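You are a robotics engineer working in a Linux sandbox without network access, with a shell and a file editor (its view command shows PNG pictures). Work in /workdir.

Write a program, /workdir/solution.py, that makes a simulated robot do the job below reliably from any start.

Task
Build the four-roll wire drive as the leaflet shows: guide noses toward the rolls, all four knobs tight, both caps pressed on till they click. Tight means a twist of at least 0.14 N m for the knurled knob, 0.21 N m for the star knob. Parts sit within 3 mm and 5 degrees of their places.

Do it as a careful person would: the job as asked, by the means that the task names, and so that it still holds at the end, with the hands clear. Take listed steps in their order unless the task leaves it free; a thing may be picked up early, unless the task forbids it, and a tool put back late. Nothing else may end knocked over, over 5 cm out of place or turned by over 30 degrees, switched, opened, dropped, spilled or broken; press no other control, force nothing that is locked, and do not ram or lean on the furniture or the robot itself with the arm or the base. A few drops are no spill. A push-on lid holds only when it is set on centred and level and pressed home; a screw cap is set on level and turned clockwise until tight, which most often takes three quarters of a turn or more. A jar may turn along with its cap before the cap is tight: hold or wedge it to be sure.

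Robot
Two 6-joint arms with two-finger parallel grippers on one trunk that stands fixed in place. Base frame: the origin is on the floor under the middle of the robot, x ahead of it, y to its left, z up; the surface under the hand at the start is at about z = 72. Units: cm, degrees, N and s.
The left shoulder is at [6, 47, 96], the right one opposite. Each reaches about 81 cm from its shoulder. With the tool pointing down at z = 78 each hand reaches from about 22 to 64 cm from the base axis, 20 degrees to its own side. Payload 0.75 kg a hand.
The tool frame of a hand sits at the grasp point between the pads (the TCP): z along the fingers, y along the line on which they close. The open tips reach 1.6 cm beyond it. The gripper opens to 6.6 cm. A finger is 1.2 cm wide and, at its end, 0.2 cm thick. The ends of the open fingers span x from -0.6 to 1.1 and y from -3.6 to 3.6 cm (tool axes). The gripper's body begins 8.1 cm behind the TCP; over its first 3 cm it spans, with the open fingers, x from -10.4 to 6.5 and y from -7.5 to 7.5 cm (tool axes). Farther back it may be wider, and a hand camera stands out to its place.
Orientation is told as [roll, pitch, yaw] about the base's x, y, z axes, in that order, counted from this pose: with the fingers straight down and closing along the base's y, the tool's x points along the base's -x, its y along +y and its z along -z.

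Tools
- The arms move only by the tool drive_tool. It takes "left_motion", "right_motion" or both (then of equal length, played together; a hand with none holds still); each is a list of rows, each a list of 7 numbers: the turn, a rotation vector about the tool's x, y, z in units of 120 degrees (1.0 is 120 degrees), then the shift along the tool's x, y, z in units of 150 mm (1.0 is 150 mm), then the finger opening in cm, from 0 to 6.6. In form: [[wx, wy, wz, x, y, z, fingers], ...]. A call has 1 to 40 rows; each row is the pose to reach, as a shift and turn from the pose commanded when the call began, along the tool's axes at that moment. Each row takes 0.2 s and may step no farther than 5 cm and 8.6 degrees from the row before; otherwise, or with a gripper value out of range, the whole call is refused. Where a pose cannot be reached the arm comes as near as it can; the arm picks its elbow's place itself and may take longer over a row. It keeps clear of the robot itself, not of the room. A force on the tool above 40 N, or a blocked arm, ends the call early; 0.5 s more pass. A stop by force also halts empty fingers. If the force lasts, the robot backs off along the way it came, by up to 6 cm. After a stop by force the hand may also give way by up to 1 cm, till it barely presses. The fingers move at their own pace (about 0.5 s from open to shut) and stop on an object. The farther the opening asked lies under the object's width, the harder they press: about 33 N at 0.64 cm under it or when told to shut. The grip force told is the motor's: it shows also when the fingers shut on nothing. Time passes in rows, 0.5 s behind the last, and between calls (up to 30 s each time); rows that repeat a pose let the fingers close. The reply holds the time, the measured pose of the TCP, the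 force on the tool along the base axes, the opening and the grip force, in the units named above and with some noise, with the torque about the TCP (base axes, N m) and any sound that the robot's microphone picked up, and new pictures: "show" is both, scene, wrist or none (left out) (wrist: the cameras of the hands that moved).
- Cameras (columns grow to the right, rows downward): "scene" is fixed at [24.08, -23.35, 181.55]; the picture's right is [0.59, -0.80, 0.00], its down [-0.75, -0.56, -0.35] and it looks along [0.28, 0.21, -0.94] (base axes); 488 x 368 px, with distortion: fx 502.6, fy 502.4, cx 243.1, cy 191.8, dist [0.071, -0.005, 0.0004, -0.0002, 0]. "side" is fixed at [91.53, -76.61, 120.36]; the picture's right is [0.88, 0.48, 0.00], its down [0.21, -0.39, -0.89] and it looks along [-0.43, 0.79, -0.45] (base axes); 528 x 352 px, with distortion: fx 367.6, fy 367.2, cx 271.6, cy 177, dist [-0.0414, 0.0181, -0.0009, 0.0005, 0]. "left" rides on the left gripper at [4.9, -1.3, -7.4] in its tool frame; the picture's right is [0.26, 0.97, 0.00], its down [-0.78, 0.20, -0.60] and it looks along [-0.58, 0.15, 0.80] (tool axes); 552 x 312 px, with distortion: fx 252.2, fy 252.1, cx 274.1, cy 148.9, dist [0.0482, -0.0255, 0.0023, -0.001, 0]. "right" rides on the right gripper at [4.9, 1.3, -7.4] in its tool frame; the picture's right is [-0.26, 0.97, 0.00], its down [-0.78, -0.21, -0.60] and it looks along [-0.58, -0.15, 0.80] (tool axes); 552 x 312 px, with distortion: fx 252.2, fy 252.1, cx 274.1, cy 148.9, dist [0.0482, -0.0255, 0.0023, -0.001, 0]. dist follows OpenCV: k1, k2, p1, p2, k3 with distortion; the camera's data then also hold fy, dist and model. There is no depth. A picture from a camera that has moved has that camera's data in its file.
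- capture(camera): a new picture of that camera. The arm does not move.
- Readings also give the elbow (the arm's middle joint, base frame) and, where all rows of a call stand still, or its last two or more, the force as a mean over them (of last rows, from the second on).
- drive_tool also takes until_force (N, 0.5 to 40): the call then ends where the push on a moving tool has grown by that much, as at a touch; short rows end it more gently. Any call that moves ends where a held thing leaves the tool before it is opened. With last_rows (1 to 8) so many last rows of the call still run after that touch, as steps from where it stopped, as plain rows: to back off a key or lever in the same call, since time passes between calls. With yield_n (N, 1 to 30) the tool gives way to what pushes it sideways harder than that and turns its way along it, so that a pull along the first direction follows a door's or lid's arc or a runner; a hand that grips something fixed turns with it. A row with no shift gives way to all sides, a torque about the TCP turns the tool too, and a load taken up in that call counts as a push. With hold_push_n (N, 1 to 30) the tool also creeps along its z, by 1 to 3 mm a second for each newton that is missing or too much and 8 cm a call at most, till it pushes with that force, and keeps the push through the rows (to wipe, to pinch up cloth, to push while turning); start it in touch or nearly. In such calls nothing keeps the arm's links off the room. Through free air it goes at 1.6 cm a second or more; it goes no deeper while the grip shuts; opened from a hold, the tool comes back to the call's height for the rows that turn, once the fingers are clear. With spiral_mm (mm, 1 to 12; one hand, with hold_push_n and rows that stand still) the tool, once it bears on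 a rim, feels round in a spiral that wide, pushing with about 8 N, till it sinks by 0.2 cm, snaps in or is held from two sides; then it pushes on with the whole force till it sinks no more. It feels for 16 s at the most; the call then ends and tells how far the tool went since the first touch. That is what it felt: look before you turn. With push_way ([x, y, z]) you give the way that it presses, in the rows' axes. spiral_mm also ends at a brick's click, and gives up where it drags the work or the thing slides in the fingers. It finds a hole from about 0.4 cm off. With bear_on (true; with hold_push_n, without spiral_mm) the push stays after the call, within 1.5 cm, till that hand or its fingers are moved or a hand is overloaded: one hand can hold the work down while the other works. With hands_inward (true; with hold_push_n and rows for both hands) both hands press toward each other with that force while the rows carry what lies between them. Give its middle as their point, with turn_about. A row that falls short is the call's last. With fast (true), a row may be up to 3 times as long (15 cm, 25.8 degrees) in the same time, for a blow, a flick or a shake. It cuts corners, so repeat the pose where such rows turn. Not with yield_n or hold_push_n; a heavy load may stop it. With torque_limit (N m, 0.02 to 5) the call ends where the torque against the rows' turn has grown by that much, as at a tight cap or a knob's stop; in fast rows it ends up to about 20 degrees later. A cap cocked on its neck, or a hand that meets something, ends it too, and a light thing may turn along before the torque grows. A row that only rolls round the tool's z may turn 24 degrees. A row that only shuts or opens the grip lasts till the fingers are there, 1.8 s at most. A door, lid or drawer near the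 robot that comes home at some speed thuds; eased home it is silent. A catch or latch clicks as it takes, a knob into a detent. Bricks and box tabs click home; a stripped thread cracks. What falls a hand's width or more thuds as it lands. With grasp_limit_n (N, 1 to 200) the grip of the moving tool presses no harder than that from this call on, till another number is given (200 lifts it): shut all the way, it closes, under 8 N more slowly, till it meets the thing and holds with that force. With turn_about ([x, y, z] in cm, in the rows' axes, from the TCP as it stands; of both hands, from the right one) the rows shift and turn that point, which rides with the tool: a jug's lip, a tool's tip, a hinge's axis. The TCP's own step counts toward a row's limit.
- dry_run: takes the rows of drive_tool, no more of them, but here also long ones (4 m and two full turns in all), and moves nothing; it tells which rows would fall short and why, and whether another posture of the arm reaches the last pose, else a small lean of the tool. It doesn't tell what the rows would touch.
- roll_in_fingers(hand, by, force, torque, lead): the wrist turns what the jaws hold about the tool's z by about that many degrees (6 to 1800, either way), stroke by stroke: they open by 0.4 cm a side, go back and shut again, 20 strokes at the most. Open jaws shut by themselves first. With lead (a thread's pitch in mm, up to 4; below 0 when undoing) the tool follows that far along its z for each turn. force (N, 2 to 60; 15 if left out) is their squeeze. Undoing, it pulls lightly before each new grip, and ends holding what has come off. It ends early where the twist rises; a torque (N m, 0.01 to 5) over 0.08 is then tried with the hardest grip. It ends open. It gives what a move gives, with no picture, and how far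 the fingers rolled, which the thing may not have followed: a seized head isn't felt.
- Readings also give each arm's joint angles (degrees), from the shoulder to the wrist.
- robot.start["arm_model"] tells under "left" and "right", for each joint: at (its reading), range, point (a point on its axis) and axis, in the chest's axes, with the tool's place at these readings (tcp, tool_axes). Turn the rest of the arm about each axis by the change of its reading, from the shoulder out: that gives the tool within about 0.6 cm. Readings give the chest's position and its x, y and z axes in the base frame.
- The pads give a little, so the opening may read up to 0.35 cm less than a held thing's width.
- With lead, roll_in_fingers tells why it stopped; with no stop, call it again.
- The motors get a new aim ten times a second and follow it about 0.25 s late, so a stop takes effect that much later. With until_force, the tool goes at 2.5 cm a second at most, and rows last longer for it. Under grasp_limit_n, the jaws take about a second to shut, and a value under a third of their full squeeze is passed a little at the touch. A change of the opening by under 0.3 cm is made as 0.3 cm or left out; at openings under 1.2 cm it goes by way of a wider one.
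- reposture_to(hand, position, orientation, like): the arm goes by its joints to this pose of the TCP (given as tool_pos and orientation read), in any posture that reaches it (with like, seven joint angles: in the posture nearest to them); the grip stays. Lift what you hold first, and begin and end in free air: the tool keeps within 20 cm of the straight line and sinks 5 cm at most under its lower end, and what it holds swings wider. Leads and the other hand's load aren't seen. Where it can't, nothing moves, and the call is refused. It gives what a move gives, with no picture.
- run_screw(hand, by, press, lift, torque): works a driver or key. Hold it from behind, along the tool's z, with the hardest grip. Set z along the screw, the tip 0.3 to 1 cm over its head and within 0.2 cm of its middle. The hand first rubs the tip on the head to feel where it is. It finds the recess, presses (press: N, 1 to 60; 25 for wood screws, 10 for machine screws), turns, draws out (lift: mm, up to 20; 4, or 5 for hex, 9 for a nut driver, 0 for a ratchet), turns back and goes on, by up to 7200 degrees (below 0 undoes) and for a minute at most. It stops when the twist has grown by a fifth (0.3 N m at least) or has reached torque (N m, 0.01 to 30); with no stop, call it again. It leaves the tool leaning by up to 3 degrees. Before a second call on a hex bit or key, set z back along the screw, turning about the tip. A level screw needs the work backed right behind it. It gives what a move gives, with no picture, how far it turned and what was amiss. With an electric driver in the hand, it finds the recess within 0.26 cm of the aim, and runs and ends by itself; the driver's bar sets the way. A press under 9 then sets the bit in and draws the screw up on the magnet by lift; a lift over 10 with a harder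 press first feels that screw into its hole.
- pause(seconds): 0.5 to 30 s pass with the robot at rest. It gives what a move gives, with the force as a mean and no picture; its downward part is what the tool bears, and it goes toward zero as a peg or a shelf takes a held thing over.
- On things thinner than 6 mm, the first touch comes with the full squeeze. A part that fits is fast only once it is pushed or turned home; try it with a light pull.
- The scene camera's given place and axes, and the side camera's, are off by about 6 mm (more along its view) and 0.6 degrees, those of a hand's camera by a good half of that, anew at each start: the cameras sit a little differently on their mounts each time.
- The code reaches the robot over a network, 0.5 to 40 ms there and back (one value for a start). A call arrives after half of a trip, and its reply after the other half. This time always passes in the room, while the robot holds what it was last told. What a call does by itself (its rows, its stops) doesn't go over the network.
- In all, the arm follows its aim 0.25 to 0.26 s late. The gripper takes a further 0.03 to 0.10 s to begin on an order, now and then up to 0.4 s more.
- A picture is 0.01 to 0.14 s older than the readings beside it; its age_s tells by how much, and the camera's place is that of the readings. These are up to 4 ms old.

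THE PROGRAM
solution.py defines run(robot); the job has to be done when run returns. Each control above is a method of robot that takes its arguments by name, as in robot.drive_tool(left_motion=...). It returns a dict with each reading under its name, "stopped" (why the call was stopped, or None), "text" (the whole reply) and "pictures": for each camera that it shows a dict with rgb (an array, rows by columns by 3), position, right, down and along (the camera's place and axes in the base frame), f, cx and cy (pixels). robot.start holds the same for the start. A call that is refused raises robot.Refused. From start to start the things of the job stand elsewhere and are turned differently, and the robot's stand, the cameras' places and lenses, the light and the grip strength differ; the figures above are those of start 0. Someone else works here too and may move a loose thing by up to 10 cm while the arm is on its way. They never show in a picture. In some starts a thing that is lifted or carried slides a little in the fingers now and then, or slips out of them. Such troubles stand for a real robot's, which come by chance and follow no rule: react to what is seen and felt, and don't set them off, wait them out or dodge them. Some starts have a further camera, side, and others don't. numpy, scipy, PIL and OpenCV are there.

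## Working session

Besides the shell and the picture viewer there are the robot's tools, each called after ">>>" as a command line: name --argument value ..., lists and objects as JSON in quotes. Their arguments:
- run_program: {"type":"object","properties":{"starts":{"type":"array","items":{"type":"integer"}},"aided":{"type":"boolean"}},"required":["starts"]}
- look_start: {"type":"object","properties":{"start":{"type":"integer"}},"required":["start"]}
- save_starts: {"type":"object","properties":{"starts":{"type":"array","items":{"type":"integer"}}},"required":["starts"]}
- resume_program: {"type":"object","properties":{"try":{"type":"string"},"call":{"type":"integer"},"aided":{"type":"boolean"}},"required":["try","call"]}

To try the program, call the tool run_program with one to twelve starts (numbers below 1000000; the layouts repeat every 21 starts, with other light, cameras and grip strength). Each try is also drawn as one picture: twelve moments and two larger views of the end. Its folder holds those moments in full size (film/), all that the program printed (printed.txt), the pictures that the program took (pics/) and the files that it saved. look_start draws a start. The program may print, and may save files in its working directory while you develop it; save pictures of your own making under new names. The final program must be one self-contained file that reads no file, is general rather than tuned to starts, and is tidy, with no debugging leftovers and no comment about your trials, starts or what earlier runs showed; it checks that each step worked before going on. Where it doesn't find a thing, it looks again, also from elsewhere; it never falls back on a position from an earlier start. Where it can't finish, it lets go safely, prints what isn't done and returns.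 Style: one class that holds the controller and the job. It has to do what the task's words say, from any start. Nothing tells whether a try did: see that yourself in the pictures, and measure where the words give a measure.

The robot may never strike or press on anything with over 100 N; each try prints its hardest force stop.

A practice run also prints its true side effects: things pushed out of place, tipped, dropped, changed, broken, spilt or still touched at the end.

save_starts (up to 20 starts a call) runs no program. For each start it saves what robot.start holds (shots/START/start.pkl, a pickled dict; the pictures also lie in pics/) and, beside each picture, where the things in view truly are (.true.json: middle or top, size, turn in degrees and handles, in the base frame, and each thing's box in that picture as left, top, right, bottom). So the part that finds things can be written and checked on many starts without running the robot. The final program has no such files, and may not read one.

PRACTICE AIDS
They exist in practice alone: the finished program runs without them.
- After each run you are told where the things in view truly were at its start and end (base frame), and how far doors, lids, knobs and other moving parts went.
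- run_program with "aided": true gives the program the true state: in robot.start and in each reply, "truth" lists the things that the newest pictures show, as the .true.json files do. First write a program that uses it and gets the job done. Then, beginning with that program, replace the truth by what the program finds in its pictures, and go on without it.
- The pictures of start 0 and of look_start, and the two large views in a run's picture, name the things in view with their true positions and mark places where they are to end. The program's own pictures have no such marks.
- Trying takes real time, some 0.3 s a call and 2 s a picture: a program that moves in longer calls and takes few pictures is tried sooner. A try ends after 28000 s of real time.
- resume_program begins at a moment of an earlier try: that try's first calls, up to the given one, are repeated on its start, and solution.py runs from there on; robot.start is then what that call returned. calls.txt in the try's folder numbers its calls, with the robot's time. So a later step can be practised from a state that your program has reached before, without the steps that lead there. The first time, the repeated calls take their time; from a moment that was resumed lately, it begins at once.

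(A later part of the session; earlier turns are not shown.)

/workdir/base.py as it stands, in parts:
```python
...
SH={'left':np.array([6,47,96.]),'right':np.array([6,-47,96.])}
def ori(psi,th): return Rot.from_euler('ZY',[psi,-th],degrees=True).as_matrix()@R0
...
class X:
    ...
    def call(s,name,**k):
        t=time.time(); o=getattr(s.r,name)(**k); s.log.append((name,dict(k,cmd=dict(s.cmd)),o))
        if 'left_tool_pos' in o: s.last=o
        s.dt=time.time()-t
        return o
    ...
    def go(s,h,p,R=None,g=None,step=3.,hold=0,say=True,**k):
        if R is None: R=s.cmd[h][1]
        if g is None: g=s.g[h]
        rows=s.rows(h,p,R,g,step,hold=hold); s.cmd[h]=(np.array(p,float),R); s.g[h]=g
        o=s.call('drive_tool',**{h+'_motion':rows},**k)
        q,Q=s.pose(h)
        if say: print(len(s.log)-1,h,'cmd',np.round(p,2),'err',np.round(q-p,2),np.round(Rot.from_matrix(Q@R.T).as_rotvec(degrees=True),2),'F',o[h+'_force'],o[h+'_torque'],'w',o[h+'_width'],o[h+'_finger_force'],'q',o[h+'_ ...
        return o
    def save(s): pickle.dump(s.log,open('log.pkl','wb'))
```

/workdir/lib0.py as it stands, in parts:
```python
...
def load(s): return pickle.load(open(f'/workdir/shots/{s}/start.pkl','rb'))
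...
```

View /workdir/tmp/a.png

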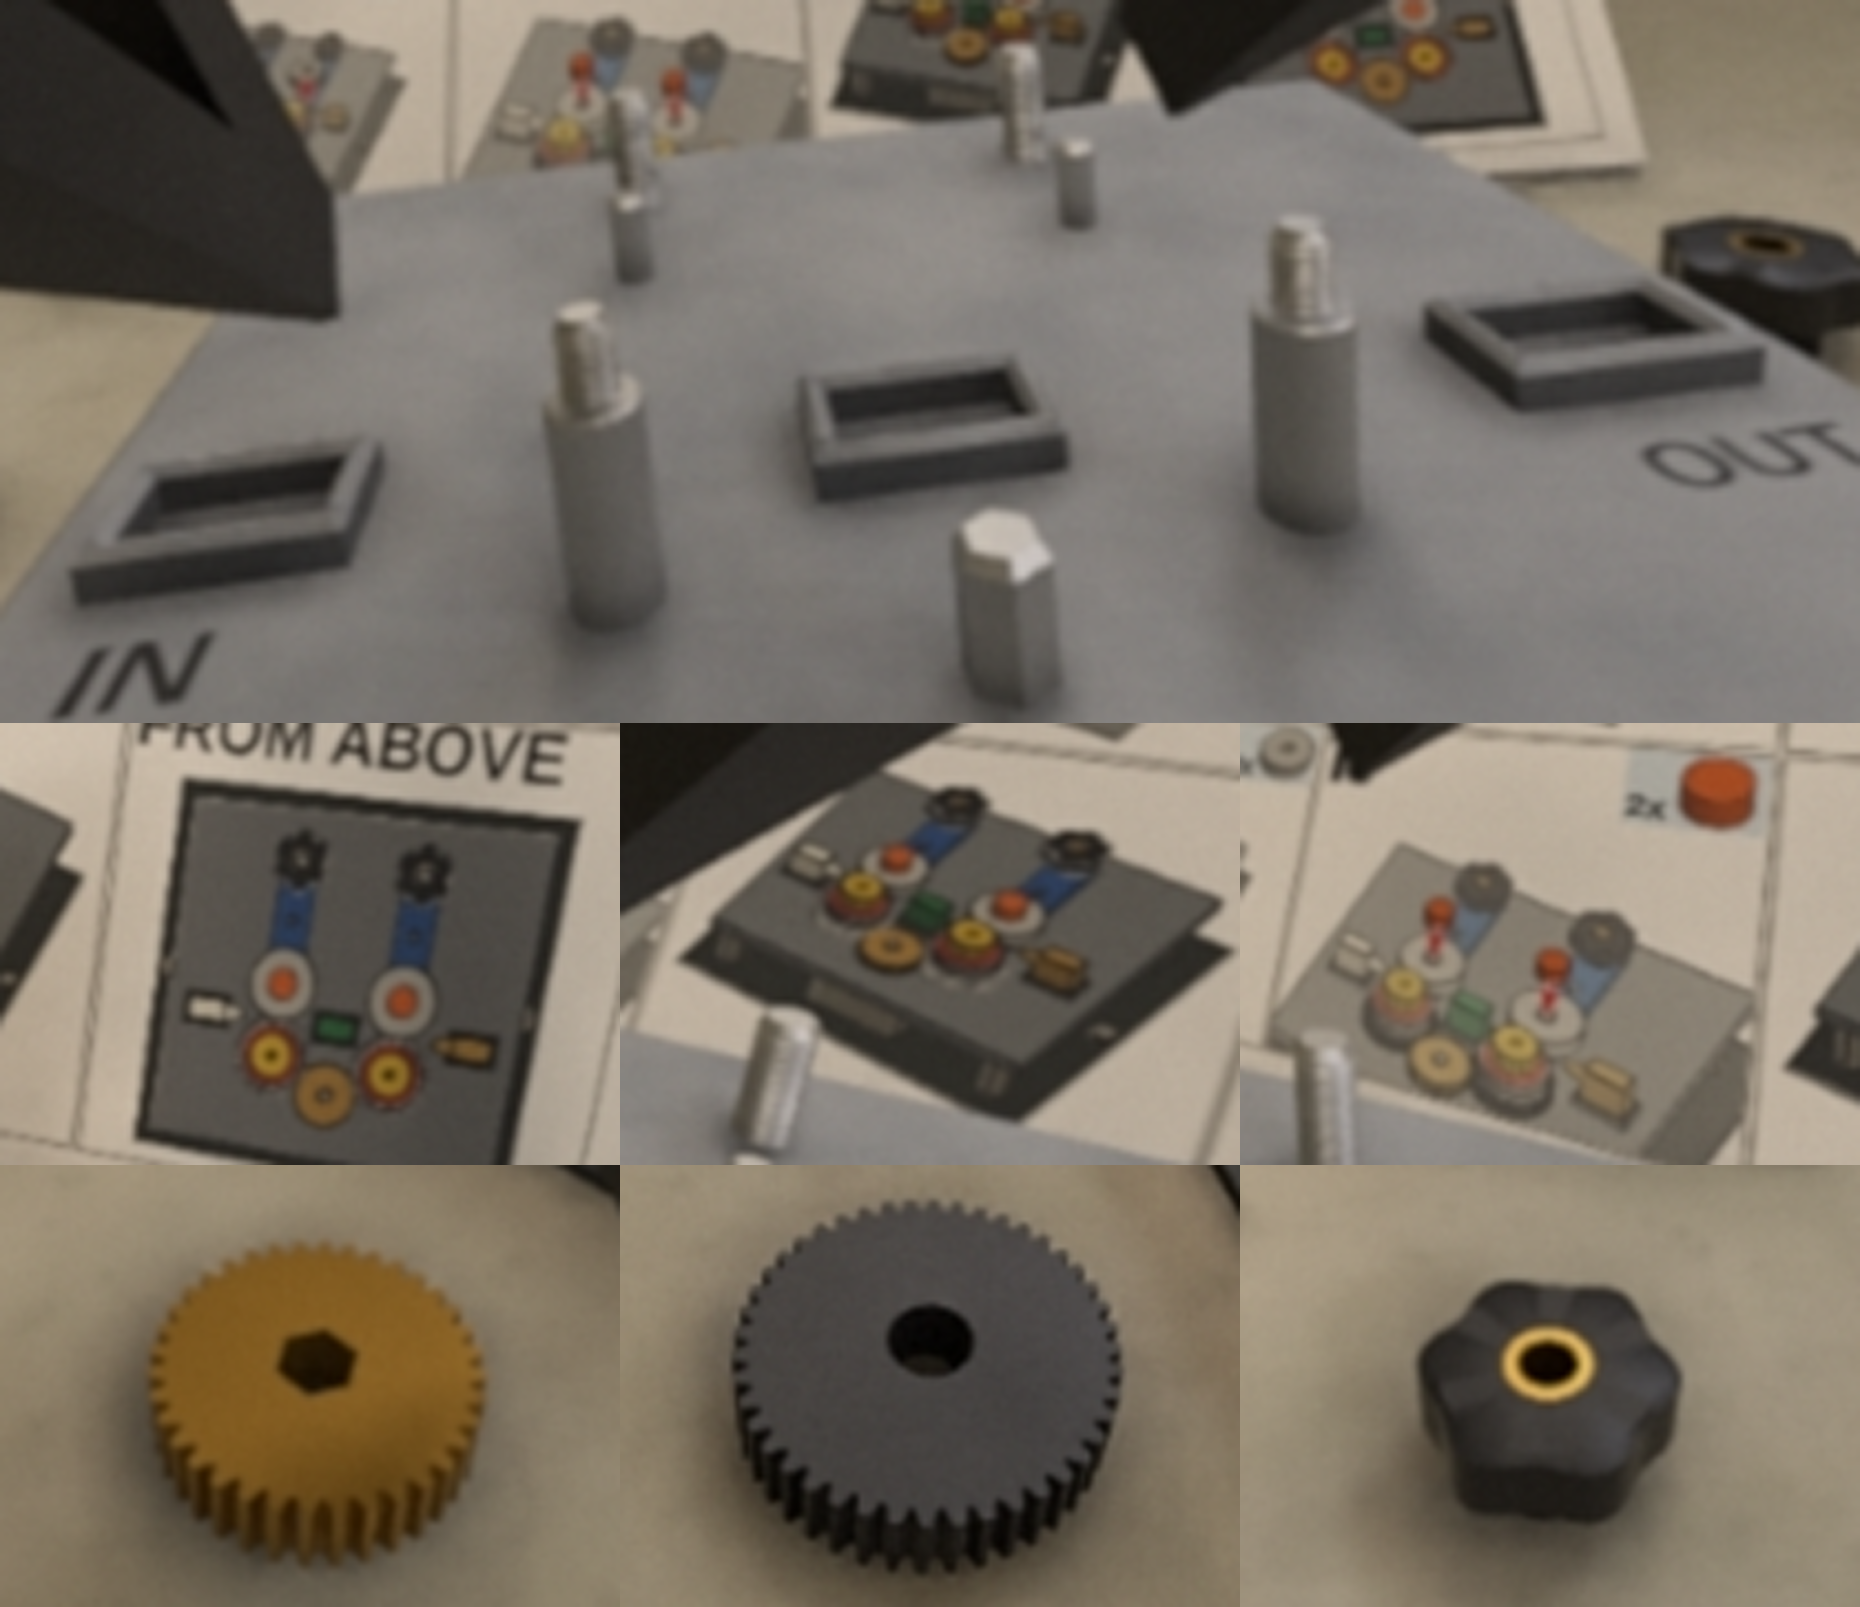

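View /workdir/runs/004_start0/film.png

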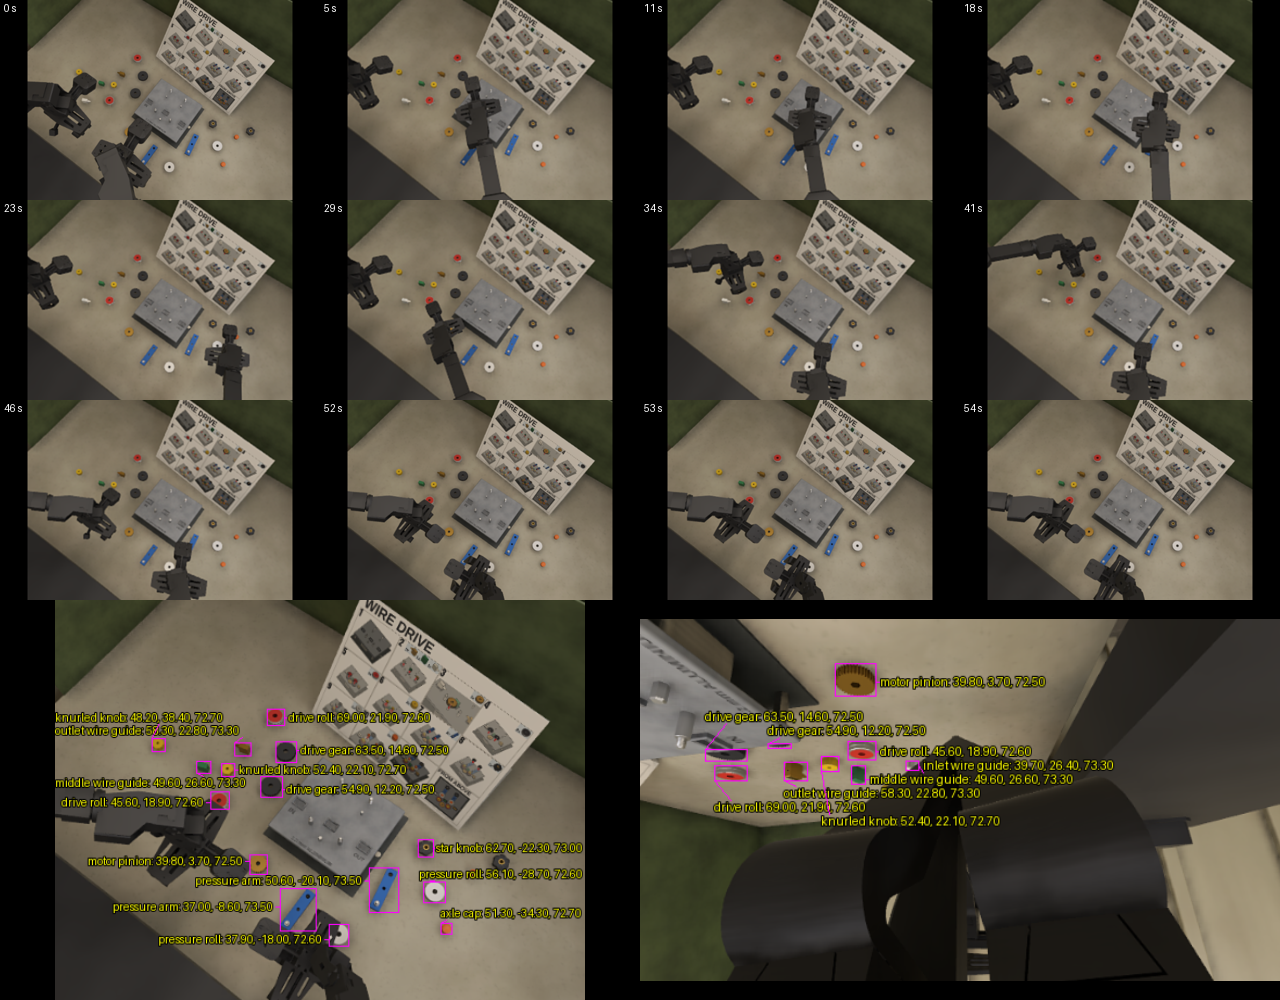

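```bash
cd /workdir; cat > kin.py <<'E'
import numpy as np
from scipy.spatial.transform import Rotation as Rot
def rv(w): return Rot.from_rotvec(w).as_matrix()
class Kin:
    def __init__(s,m,chest=np.array([0,0,96.])):
        j=[0,1,3,4,5,6]
        s.q0=np.radians(np.array(m['at'])[j]); s.p=np.array(m['point'])[j]+chest
        s.a=np.array(m['axis'])[j]; s.a/=np.linalg.norm(s.a,axis=1)[:,None]
        s.t=np.array(m['tcp'])+chest; u,_,v=np.linalg.svd(np.array(m['tool_axes']).T); s.R=u@v
    def fk(s,q,jac=False):
        R=np.eye(3);t=np.zeros(3);A=[];P=[]
        for i in range(6):
            A.append(R@s.a[i]);P.append(R@s.p[i]+t)
            r=rv(s.a[i]*(q[i]-s.q0[i])); t=R@(s.p[i]-r@s.p[i])+t; R=R@r
        p=R@s.t+t; R=R@s.R
        if not jac: return p,R
        A=np.array(A);return p,R,np.vstack([np.cross(A,p-np.array(P)).T,A.T])
    def ik(s,p,R,q):
        q=np.array(q,float)
        for _ in range(20):
            a,A,J=s.fk(q,True); e=np.r_[p-a,Rot.from_matrix(R@A.T).as_rotvec()]
            if np.abs(e).max()<1e-7: break
            q+=np.linalg.solve(J,e)
        return q
def jq(o,h): return np.radians(np.array(o[h+'_joint angles'])[[0,1,3,4,5,6]])
def pose(o,h): return np.array(o[h+'_tool_pos']),Rot.from_euler('xyz',o[h+'_orientation'],degrees=True).as_matrix()@np.diag([-1.,1,-1])
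E
python3 -c "
from kin import *
import pickle
np.set_printoptions(precision=2,suppress=True,linewidth=200)
L=pickle.load(open('runs/004_start0/log.pkl','rb'))
K={h:Kin(L[0][2]['arm_model'][h]) for h in ('left','right')}
prev={h:jq(L[0][2],h) for h in K}
for n,k,o in L[1:-2]:
    h='left' if 'left_motion' in k else 'right'
    q=jq(o,h);p,R=pose(o,h);a,A=K[h].fk(q)
    qr=K[h].ik(p,R,q);qc=K[h].ik(*k['cmd'][h],q)
    pc=o['pictures'].get(h)
    ex=''
    if pc: ex=(R.T@(pc['position']-p), (np.array([pc['right'],pc['down'],pc['along']])@R)[2]*100,pc['age_s'])
    print(h[0],a-p,'lag',np.degrees(qr-qc),'dir',np.degrees(qr-prev[h]).round(0),*ex);prev[h]=qr
"
cat > e2.py <<'E'
def run(robot):
    x=X(robot)
    rng=np.random.default_rng(1)
    x.go('left',[30,30,100],ori(-20,0))
    for h in ('right','left'):
        sg=1 if h=='right' else -1
        for i in range(36):
            while True:
                psi=sg*rng.uniform(0,70); th=rng.uniform(0,48); d=rng.uniform(9,22)
                R=ori(psi,th); c=np.array([rng.uniform(50,58),-4+rng.uniform(-6,6),77.5])
                v=R@np.array([-.4,0,.92]); cam=c-v*(d+3); p=cam-R@np.array([4.9,0,-7.4])
                if p[2]>83 and cam[2]>84 and np.linalg.norm(p-20*R[:,2]-SH[h])<58.5 and p[2]<95: break
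            x.go(h,p,R,hold=2,show='wrist',say=False)
        # small steps
        x.go(h,[50,sg*-6,86],ori(sg*42,25),hold=2)
        p=x.cmd[h][0].copy()
        for t in (1,2,4,8): x.call('pause',seconds=t); print('pause',t,x.pose(h)[0]-p,x.last[h+'_orientation'])
        for ax in range(3):
            for s in [.2]*6+[-.2]*12+[.2]*6:
                p[ax]+=s; x.go(h,p,say=False,**({'show':'wrist'} if h=='right' else {}))
        x.go(h,[32,-sg*28,98],ori(sg*20,0))
    x.save()
E
cat base.py e2.py > solution.py
```

```text
l [ 0.02 -0.01  0.03] lag [ 0.54  0.91 -1.12 -0.08  1.55  0.65] dir [-17. -19.  36.  -0. -17. -37.]
r [-0.01 -0.01 -0.03] lag [ 0.2  -0.15  0.58  0.22  1.07  0.15] dir [-14.  24.  -8.  -3. -25. -43.] [ 4.83  1.18 -7.4 ] [-57.7  -15.23  80.24] 0.028
r [-0.01  0.02 -0.  ] lag [ 0.31  0.14 -0.12  0.    1.99  0.47] dir [ -3.  10.  -7.   3. -18. -16.] [ 4.84  1.21 -7.46] [-57.72 -15.17  80.23] 0.023
r [-0.04 -0.   -0.03] lag [ 0.3   0.15 -0.86  0.31  2.21 -0.41] dir [ -0.   0.   9.   0. -14.  -1.] [ 4.85  1.2  -7.45] [-57.66 -15.2   80.27] 0.042
r [ 0.01 -0.06  0.  ] lag [-0.11 -0.35  0.97  0.95  0.14 -1.18] dir [ 11.   2.   2. -44.   9.  79.] [ 4.8   1.16 -7.38] [-57.62 -15.17  80.31] 0.037
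r [ 0.04 -0.05 -0.06] lag [ 0.32 -0.04  0.61 -0.39  1.54  0.11] dir [-13.   2.  -4.  40. -28. -75.] [ 4.82  1.21 -7.41] [-57.69 -15.3   80.24] 0.023
r [-0.02  0.03 -0.05] lag [ 0.3   1.11  0.54  0.3   0.49 -0.8 ] dir [-1. -2. -3. -3. 38. 19.] [ 4.8   1.19 -7.42] [-57.57 -15.2   80.34] 0.041
r [-0.02  0.    0.  ] lag [ 0.14  1.32 -0.35  2.26  0.84 -2.33] dir [ -1. -11.   9. -34. -23.  32.] [ 4.8   1.21 -7.37] [-57.68 -15.32  80.25] 0.046
r [ 0.    0.04 -0.02] lag [-0.1  -0.3   0.76  2.17  0.79 -2.28] dir [  2.   9.  -7. -12.  -2.  12.] [ 4.81  1.2  -7.36] [-57.62 -15.25  80.31] 0.032
r [-0.02  0.06 -0.08] lag [ 0.32  2.04 -0.34  1.08  0.98 -1.03] dir [ -2. -11.   0.  18.  10. -21.] [ 4.82  1.24 -7.38] [-57.68 -15.28  80.26] 0.051
r [ 0.05 -0.01  0.03] lag [ 0.32  0.12 -0.03 -0.15  1.16  0.15] dir [ -8.   2.   2.  33.  34. -34.] [ 4.84  1.2  -7.44] [-57.65 -15.27  80.28] 0.036
r [0.02 0.   0.01] lag [ 0.38 -0.01 -0.39 -0.04  1.22  0.1 ] dir [  0.   7.   6.   0. -14.  -0.] [ 4.84  1.18 -7.44] [-57.71 -15.28  80.23] 0.041
r [0.   0.03 0.01] lag [-0.03  0.09  0.14 -0.01  1.17 -0.02] dir [-12.   5.  -5.   0.   0. -12.] [ 4.84  1.19 -7.43] [-57.67 -15.29  80.26] 0.037
r [-0.   -0.03 -0.07] lag [-0.4   0.12 -0.05  0.63  1.9  -1.06] dir [  4.   3.  -7.  -1. -10.   4.] [ 4.82  1.19 -7.41] [-57.64 -15.31  80.27] 0.032
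r [-0.04  0.03 -0.01] lag [ 0.33  1.2  -0.75  0.22  1.37  0.  ] dir [ -7. -13.  28.   1.  -0.  -7.] [ 4.84  1.21 -7.42] [-57.65 -15.33  80.26] 0.051
r [0.02 0.05 0.  ] lag [-0.12  0.15 -0.14  0.23  1.29 -0.67] dir [ 23.  -6. -20.   0.  25.  23.] [ 4.84  1.2  -7.42] [-57.63 -15.28  80.28] 0.036
r [0.   0.01 0.  ] lag [-0.27 -0.68  2.    0.24  0.06 -0.22] dir [ 16.  19. -19.  -0.  -0. -13.] [ 4.86  1.22 -7.43] [-57.68 -15.33  80.24] 0.031
r [ 0.04  0.   -0.03] lag [-0.28 -0.21 -0.3   0.11  1.61  0.14] dir [  1.   1.  11.  -1. -28.  -3.] [ 4.89  1.19 -7.45] [-57.65 -15.22  80.28] 0.04
r [-0.04  0.03 -0.08] lag [ 0.3   0.76 -0.58 -0.24  1.65  0.55] dir [ -6. -42.  48.  10. -19. -19.]
r [ 0.01 -0.02 -0.01] lag [ 0.38  0.64 -0.34  0.03  1.28 -0.64] dir [ -9. -10.   1. -10.  38.  37.]
l [ 0.02  0.03 -0.05] lag [ 0.34 -0.23  0.14 -0.01  1.2   0.24] dir [ -8.  31. -24.   0.  -7. -18.] [ 4.83 -1.26 -7.34] [-57.7   15.3   80.23] 0.034
l [0.03 0.03 0.02] lag [-0.35 -0.59 -0.05 -0.07  1.15 -0.41] dir [  0.  12.   4.  -0. -16.   0.] [ 4.86 -1.27 -7.38] [-57.79  15.22  80.18] 0.029
l [-0.02  0.01 -0.01] lag [ 0.32  0.93 -0.4  -0.08  1.07  0.37] dir [ -4. -11.  19.  -0.  -7.  -4.] [ 4.89 -1.24 -7.38] [-57.75  15.17  80.23] 0.038
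l [-0.06  0.04 -0.04] lag [ 0.27 -0.45  0.71 -0.08  0.74  0.21] dir [ -5.   9. -19.   0.   9.  -5.] [ 4.88 -1.25 -7.4 ] [-57.69  15.21  80.25] 0.034
l [-0.01  0.03 -0.02] lag [-0.19 -0.21  0.49 -0.04  0.82 -0.47] dir [  2.   9. -15.   0.   6.   2.] [ 4.86 -1.26 -7.39] [-57.69  15.25  80.25] 0.053
l [0.   0.03 0.02] lag [ 0.27 -0.15  0.44 -0.12  1.31  0.33] dir [-4.  2. -6.  1. -6. -4.] [ 4.84 -1.26 -7.41] [-57.68  15.32  80.23] 0.048
l [0.03 0.01 0.06] lag [ 0.23  0.76 -0.34  0.59  1.54 -0.76] dir [ 12.   0.   4.  -4. -14.  14.] [ 4.89 -1.25 -7.37] [-57.72  15.3   80.21] 0.034
l [ 0.01 -0.01  0.05] lag [ 0.36  2.04 -0.82 -0.13  1.38  0.08] dir [ -5. -11.  -6.   3.  38.  -7.] [ 4.87 -1.24 -7.37] [-57.66  15.22  80.28] 0.052
l [-0.02  0.01 -0.06] lag [-0.3   0.81 -0.22  0.03  1.49 -0.63] dir [ 24. -10.  19.   0. -10.  54.]
r [-0.    0.03  0.  ] lag [ 0.22 -0.79 -0.   -2.06  0.68  2.25] dir [   2.    6.   12.   56.  -35. -110.] [ 4.9   1.24 -7.45] [-57.64 -15.35  80.26] 0.039
l [ 0.04 -0.01 -0.02] lag [-0.2   0.75 -0.31 -0.07  1.67  0.34] dir [  0.  -0.  -0.  -0.   0. -89.] [ 4.85 -1.27 -7.36] [-57.79  15.34  80.15] 0.049
l [ 0.04  0.02 -0.03] lag [-0.18  0.74 -0.32 -0.17  1.63  0.29] dir [ 0. -0. -0. -0. -0. -0.] [ 4.85 -1.27 -7.36] [-57.78  15.29  80.17] 0.034
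r [ 0.01  0.02 -0.  ] lag [ 0.09 -0.73  0.   -1.28  0.89  1.4 ] dir [-0.  0.  0.  1.  0. -1.] [ 4.9   1.22 -7.45] [-57.67 -15.25  80.26] 0.048
```

>>> run_program --starts '[0,12]'

```text
start 0: the program ran to its end; ended at 281 s after 229 calls; force stops 0; side effects: none; picture: runs/005_start0/film.png
truly, at the start (base frame, cm): motor pinion middle [39.8, 3.7, 72.5], turned -59.0 degrees; inlet wire guide middle [39.7, 26.4, 73.3], turned -64.0 degrees; middle wire guide middle [49.6, 26.6, 73.3], turned -71.0 degrees; outlet wire guide middle [58.3, 22.8, 73.3], turned -75.0 degrees; drive gear middle [54.9, 12.2, 72.5], turned -112.0 degrees; drive roll middle [45.6, 18.9, 72.6], turned -103.0 degrees; pressure arm middle [37.0, -8.6, 73.5], turned -90.0 degrees; pressure roll middle [37.9, -18.0, 72.6], turned -85.0 degrees; drive gear middle [63.5, 14.6, 72.5], turned -85.0 degrees; drive roll middle [69.0, 21.9, 72.6], turned -77.0 degrees; pressure arm middle [50.6, -20.1, 73.5], turned -81.0 degrees; pressure roll middle [56.1, -28.7, 72.6], turned -97.0 degrees; knurled knob middle [52.4, 22.1, 72.7], turned -87.0 degrees; star knob middle [62.7, -22.3, 73.0], turned -113.0 degrees; axle cap middle [51.3, -34.3, 72.7], turned -69.0 degrees; knurled knob middle [48.2, 38.4, 72.7], turned -73.0 degrees
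truly, at the end (base frame, cm): motor pinion middle [39.8, 3.7, 72.5], turned -59.0 degrees; inlet wire guide middle [39.7, 26.4, 73.3], turned -64.0 degrees; middle wire guide middle [49.6, 26.6, 73.3], turned -71.0 degrees; outlet wire guide middle [58.3, 22.8, 73.3], turned -75.0 degrees; drive gear middle [54.9, 12.2, 72.5], turned -112.0 degrees; drive roll middle [45.6, 18.9, 72.6], turned -103.0 degrees; pressure arm middle [37.0, -8.6, 73.5], turned -90.0 degrees; pressure roll middle [37.9, -18.0, 72.6], turned -85.0 degrees; drive gear middle [63.5, 14.6, 72.5], turned -85.0 degrees; drive roll middle [69.0, 21.9, 72.6], turned -77.0 degrees; pressure arm middle [50.6, -20.1, 73.5], turned -81.0 degrees; pressure roll middle [56.1, -28.7, 72.6], turned -97.0 degrees; knurled knob middle [52.4, 22.1, 72.7], turned -87.0 degrees; star knob middle [62.7, -22.3, 73.0], turned -113.0 degrees; axle cap middle [51.3, -34.3, 72.7], turned -69.0 degrees; knurled knob middle [48.2, 38.4, 72.7], turned -73.0 degrees
1 left cmd [ 30  30 100] err [-0.05 -0.33  0.11] [0.66 0.93 0.1 ] F [2.0, -2.1, 0.6] [0.01, 0.02, 0.09] w 6.59 0.0 q [35.8, -9.9, 0.0, 112.5, 0.0, 78.7, 15.9] None t 2.1 dt 0.8
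38 right cmd [50 -6 86] err [-0.11 -0.53 -0.43] [-1.    1.39 -0.22] F [-1.3, -2.5, -0.2] [0.01, 0.07, -0.02] w 6.59 0.1 q [42.7, 40.4, 0.0, 71.3, -0.3, 45.1, 1.1] None t 70.7 dt 0.5
pause 1 [-0.1  -0.51 -0.43] [0.2, -23.3, 41.8]
pause 2 [-0.08 -0.46 -0.42] [0.2, -23.3, 41.8]
pause 4 [-0.08 -0.41 -0.42] [0.2, -23.4, 41.9]
pause 8 [-0.09 -0.34 -0.45] [0.1, -23.4, 41.9]
115 right cmd [ 32 -28  98] err [0.07 0.25 0.06] [-0.37  0.72  0.7 ] F [2.3, 1.6, 0.0] [0.02, -0.05, 0.04] w 6.59 0.0 q [36.4, -4.0, 0.0, 110.0, 0.1, 74.7, 15.6] None t 142.6 dt 0.9
152 left cmd [50  6 86] err [5.57 3.82 2.72] [ 4.7   3.34 -8.25] F [-3.9, 2.9, -0.5] [0.01, -0.05, 0.05] w 6.59 0.0 q [35.6, 46.5, 0.0, 52.5, 4.6, 62.1, -16.4] None t 209.4 dt 0.7
pause 1 [5.57 3.81 2.72] [0.9, -19.3, -50.6]
pause 2 [5.58 3.8  2.73] [0.9, -19.3, -50.6]
pause 4 [5.61 3.78 2.73] [0.9, -19.4, -50.6]
pause 8 [5.63 3.73 2.7 ] [0.9, -19.4, -50.6]
229 left cmd [32 28 98] err [10.01  4.72  5.3 ] [ 4.36  3.29 -9.1 ] F [3.6, -0.6, 2.2] [-0.02, -0.04, -0.04] w 6.59 0.0 q [23.2, 8.5, 0.0, 84.5, -3.1, 91.5, -5.9] None t 280.9 dt 0.9

start 12: the program ran to its end; ended at 287 s after 229 calls; force stops 0; side effects: none; picture: runs/005_start12/film.png
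truly, at the start (base frame, cm): motor pinion middle [43.7, 4.9, 72.5], turned -63.0 degrees; inlet wire guide middle [62.0, 21.8, 73.3], turned -76.0 degrees; middle wire guide middle [52.3, 32.0, 73.3], turned -99.0 degrees; outlet wire guide middle [68.3, 22.5, 73.3], turned -59.0 degrees; drive gear middle [51.1, 11.3, 72.5], turned -95.0 degrees; drive roll middle [37.3, 15.1, 72.6], turned -113.0 degrees; pressure arm middle [62.5, -17.1, 73.5], turned -89.0 degrees; pressure roll middle [48.7, -29.0, 72.6], turned -66.0 degrees; drive gear middle [64.0, 14.8, 72.5], turned -64.0 degrees; drive roll middle [48.3, 19.0, 72.6], turned -96.0 degrees; pressure arm middle [58.8, -23.1, 73.5], turned -98.0 degrees; pressure roll middle [56.0, -29.5, 72.6], turned -86.0 degrees; knurled knob middle [54.9, 16.9, 72.7], turned -101.0 degrees; star knob middle [64.6, -28.4, 73.0], turned -89.0 degrees; axle cap middle [50.1, -22.5, 72.7], turned -108.0 degrees; knurled knob middle [63.6, 36.5, 72.7], turned -74.0 degrees
truly, at the end (base frame, cm): motor pinion middle [43.7, 4.9, 72.5], turned -63.0 degrees; inlet wire guide middle [62.0, 21.8, 73.3], turned -76.0 degrees; middle wire guide middle [52.3, 32.0, 73.3], turned -99.0 degrees; outlet wire guide middle [68.3, 22.5, 73.3], turned -59.0 degrees; drive gear middle [51.1, 11.3, 72.5], turned -95.0 degrees; drive roll middle [37.3, 15.1, 72.6], turned -113.0 degrees; pressure arm middle [62.5, -17.1, 73.5], turned -89.0 degrees; pressure roll middle [48.7, -29.0, 72.6], turned -66.0 degrees; drive gear middle [64.0, 14.8, 72.5], turned -64.0 degrees; drive roll middle [48.3, 19.0, 72.6], turned -96.0 degrees; pressure arm middle [58.8, -23.1, 73.5], turned -98.0 degrees; pressure roll middle [56.0, -29.5,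 72.6], turned -86.0 degrees; knurled knob middle [54.9, 16.9, 72.7], turned -101.0 degrees; star knob middle [64.6, -28.4, 73.0], turned -89.0 degrees; axle cap middle [50.1, -22.5, 72.7], turned -108.0 degrees; knurled knob middle [63.6, 36.5, 72.7], turned -74.0 degrees
1 left cmd [ 30  30 100] err [-0.06 -0.1   0.3 ] [ 0.75  0.9  -0.1 ] F [2.2, -1.3, 1.6] [0.0, 0.06, 0.01] w 6.6 0.0 q [35.6, -10.3, 0.0, 112.4, -0.1, 79.1, 15.5] None t 1.8 dt 0.6
38 right cmd [50 -6 86] err [-0.43 -0.53 -0.38] [-1.    1.39 -0.22] F [-3.4, -3.1, 0.8] [-0.01, 0.01, -0.01] w 6.6 0.0 q [43.0, 39.8, 0.0, 72.3, -0.5, 44.6, 1.6] None t 71.2 dt 0.6
pause 1 [-0.42 -0.5  -0.37] [0.2, -23.4, 41.7]
pause 2 [-0.4  -0.44 -0.4 ] [0.2, -23.4, 41.7]
pause 4 [-0.37 -0.39 -0.38] [0.2, -23.5, 41.7]
pause 8 [-0.35 -0.33 -0.35] [0.2, -23.6, 41.8]
115 right cmd [ 32 -28  98] err [0.14 0.22 0.04] [-0.65  0.61  1.  ] F [2.5, 1.9, 0.2] [-0.04, -0.01, 0.03] w 6.6 0.0 q [36.4, -3.8, 0.0, 110.0, -0.2, 74.8, 15.4] None t 145.4 dt 0.9
152 left cmd [50  6 86] err [5.78 3.94 2.67] [ 5.06  3.69 -8.06] F [-4.8, 4.5, -0.9] [-0.01, -0.04, 0.05] w 6.6 0.2 q [35.4, 47.3, 0.0, 51.1, 4.4, 63.3, -16.2] None t 213.3 dt 0.9
pause 1 [5.79 3.92 2.68] [0.9, -18.9, -50.4]
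pause 2 [5.81 3.9  2.69] [0.9, -18.9, -50.4]
pause 4 [5.88 3.85 2.71] [0.9, -18.9, -50.5]
pause 8 [5.89 3.82 2.69] [0.9, -18.9, -50.5]
229 left cmd [32 28 98] err [10.19  4.75  5.08] [ 4.21  3.47 -8.9 ] F [2.7, -1.1, 0.8] [-0.03, -0.03, 0.02] w 6.6 0.0 q [23.0, 8.9, 0.0, 84.4, -2.9, 91.3, -5.9] None t 287.2 dt 1.1
```

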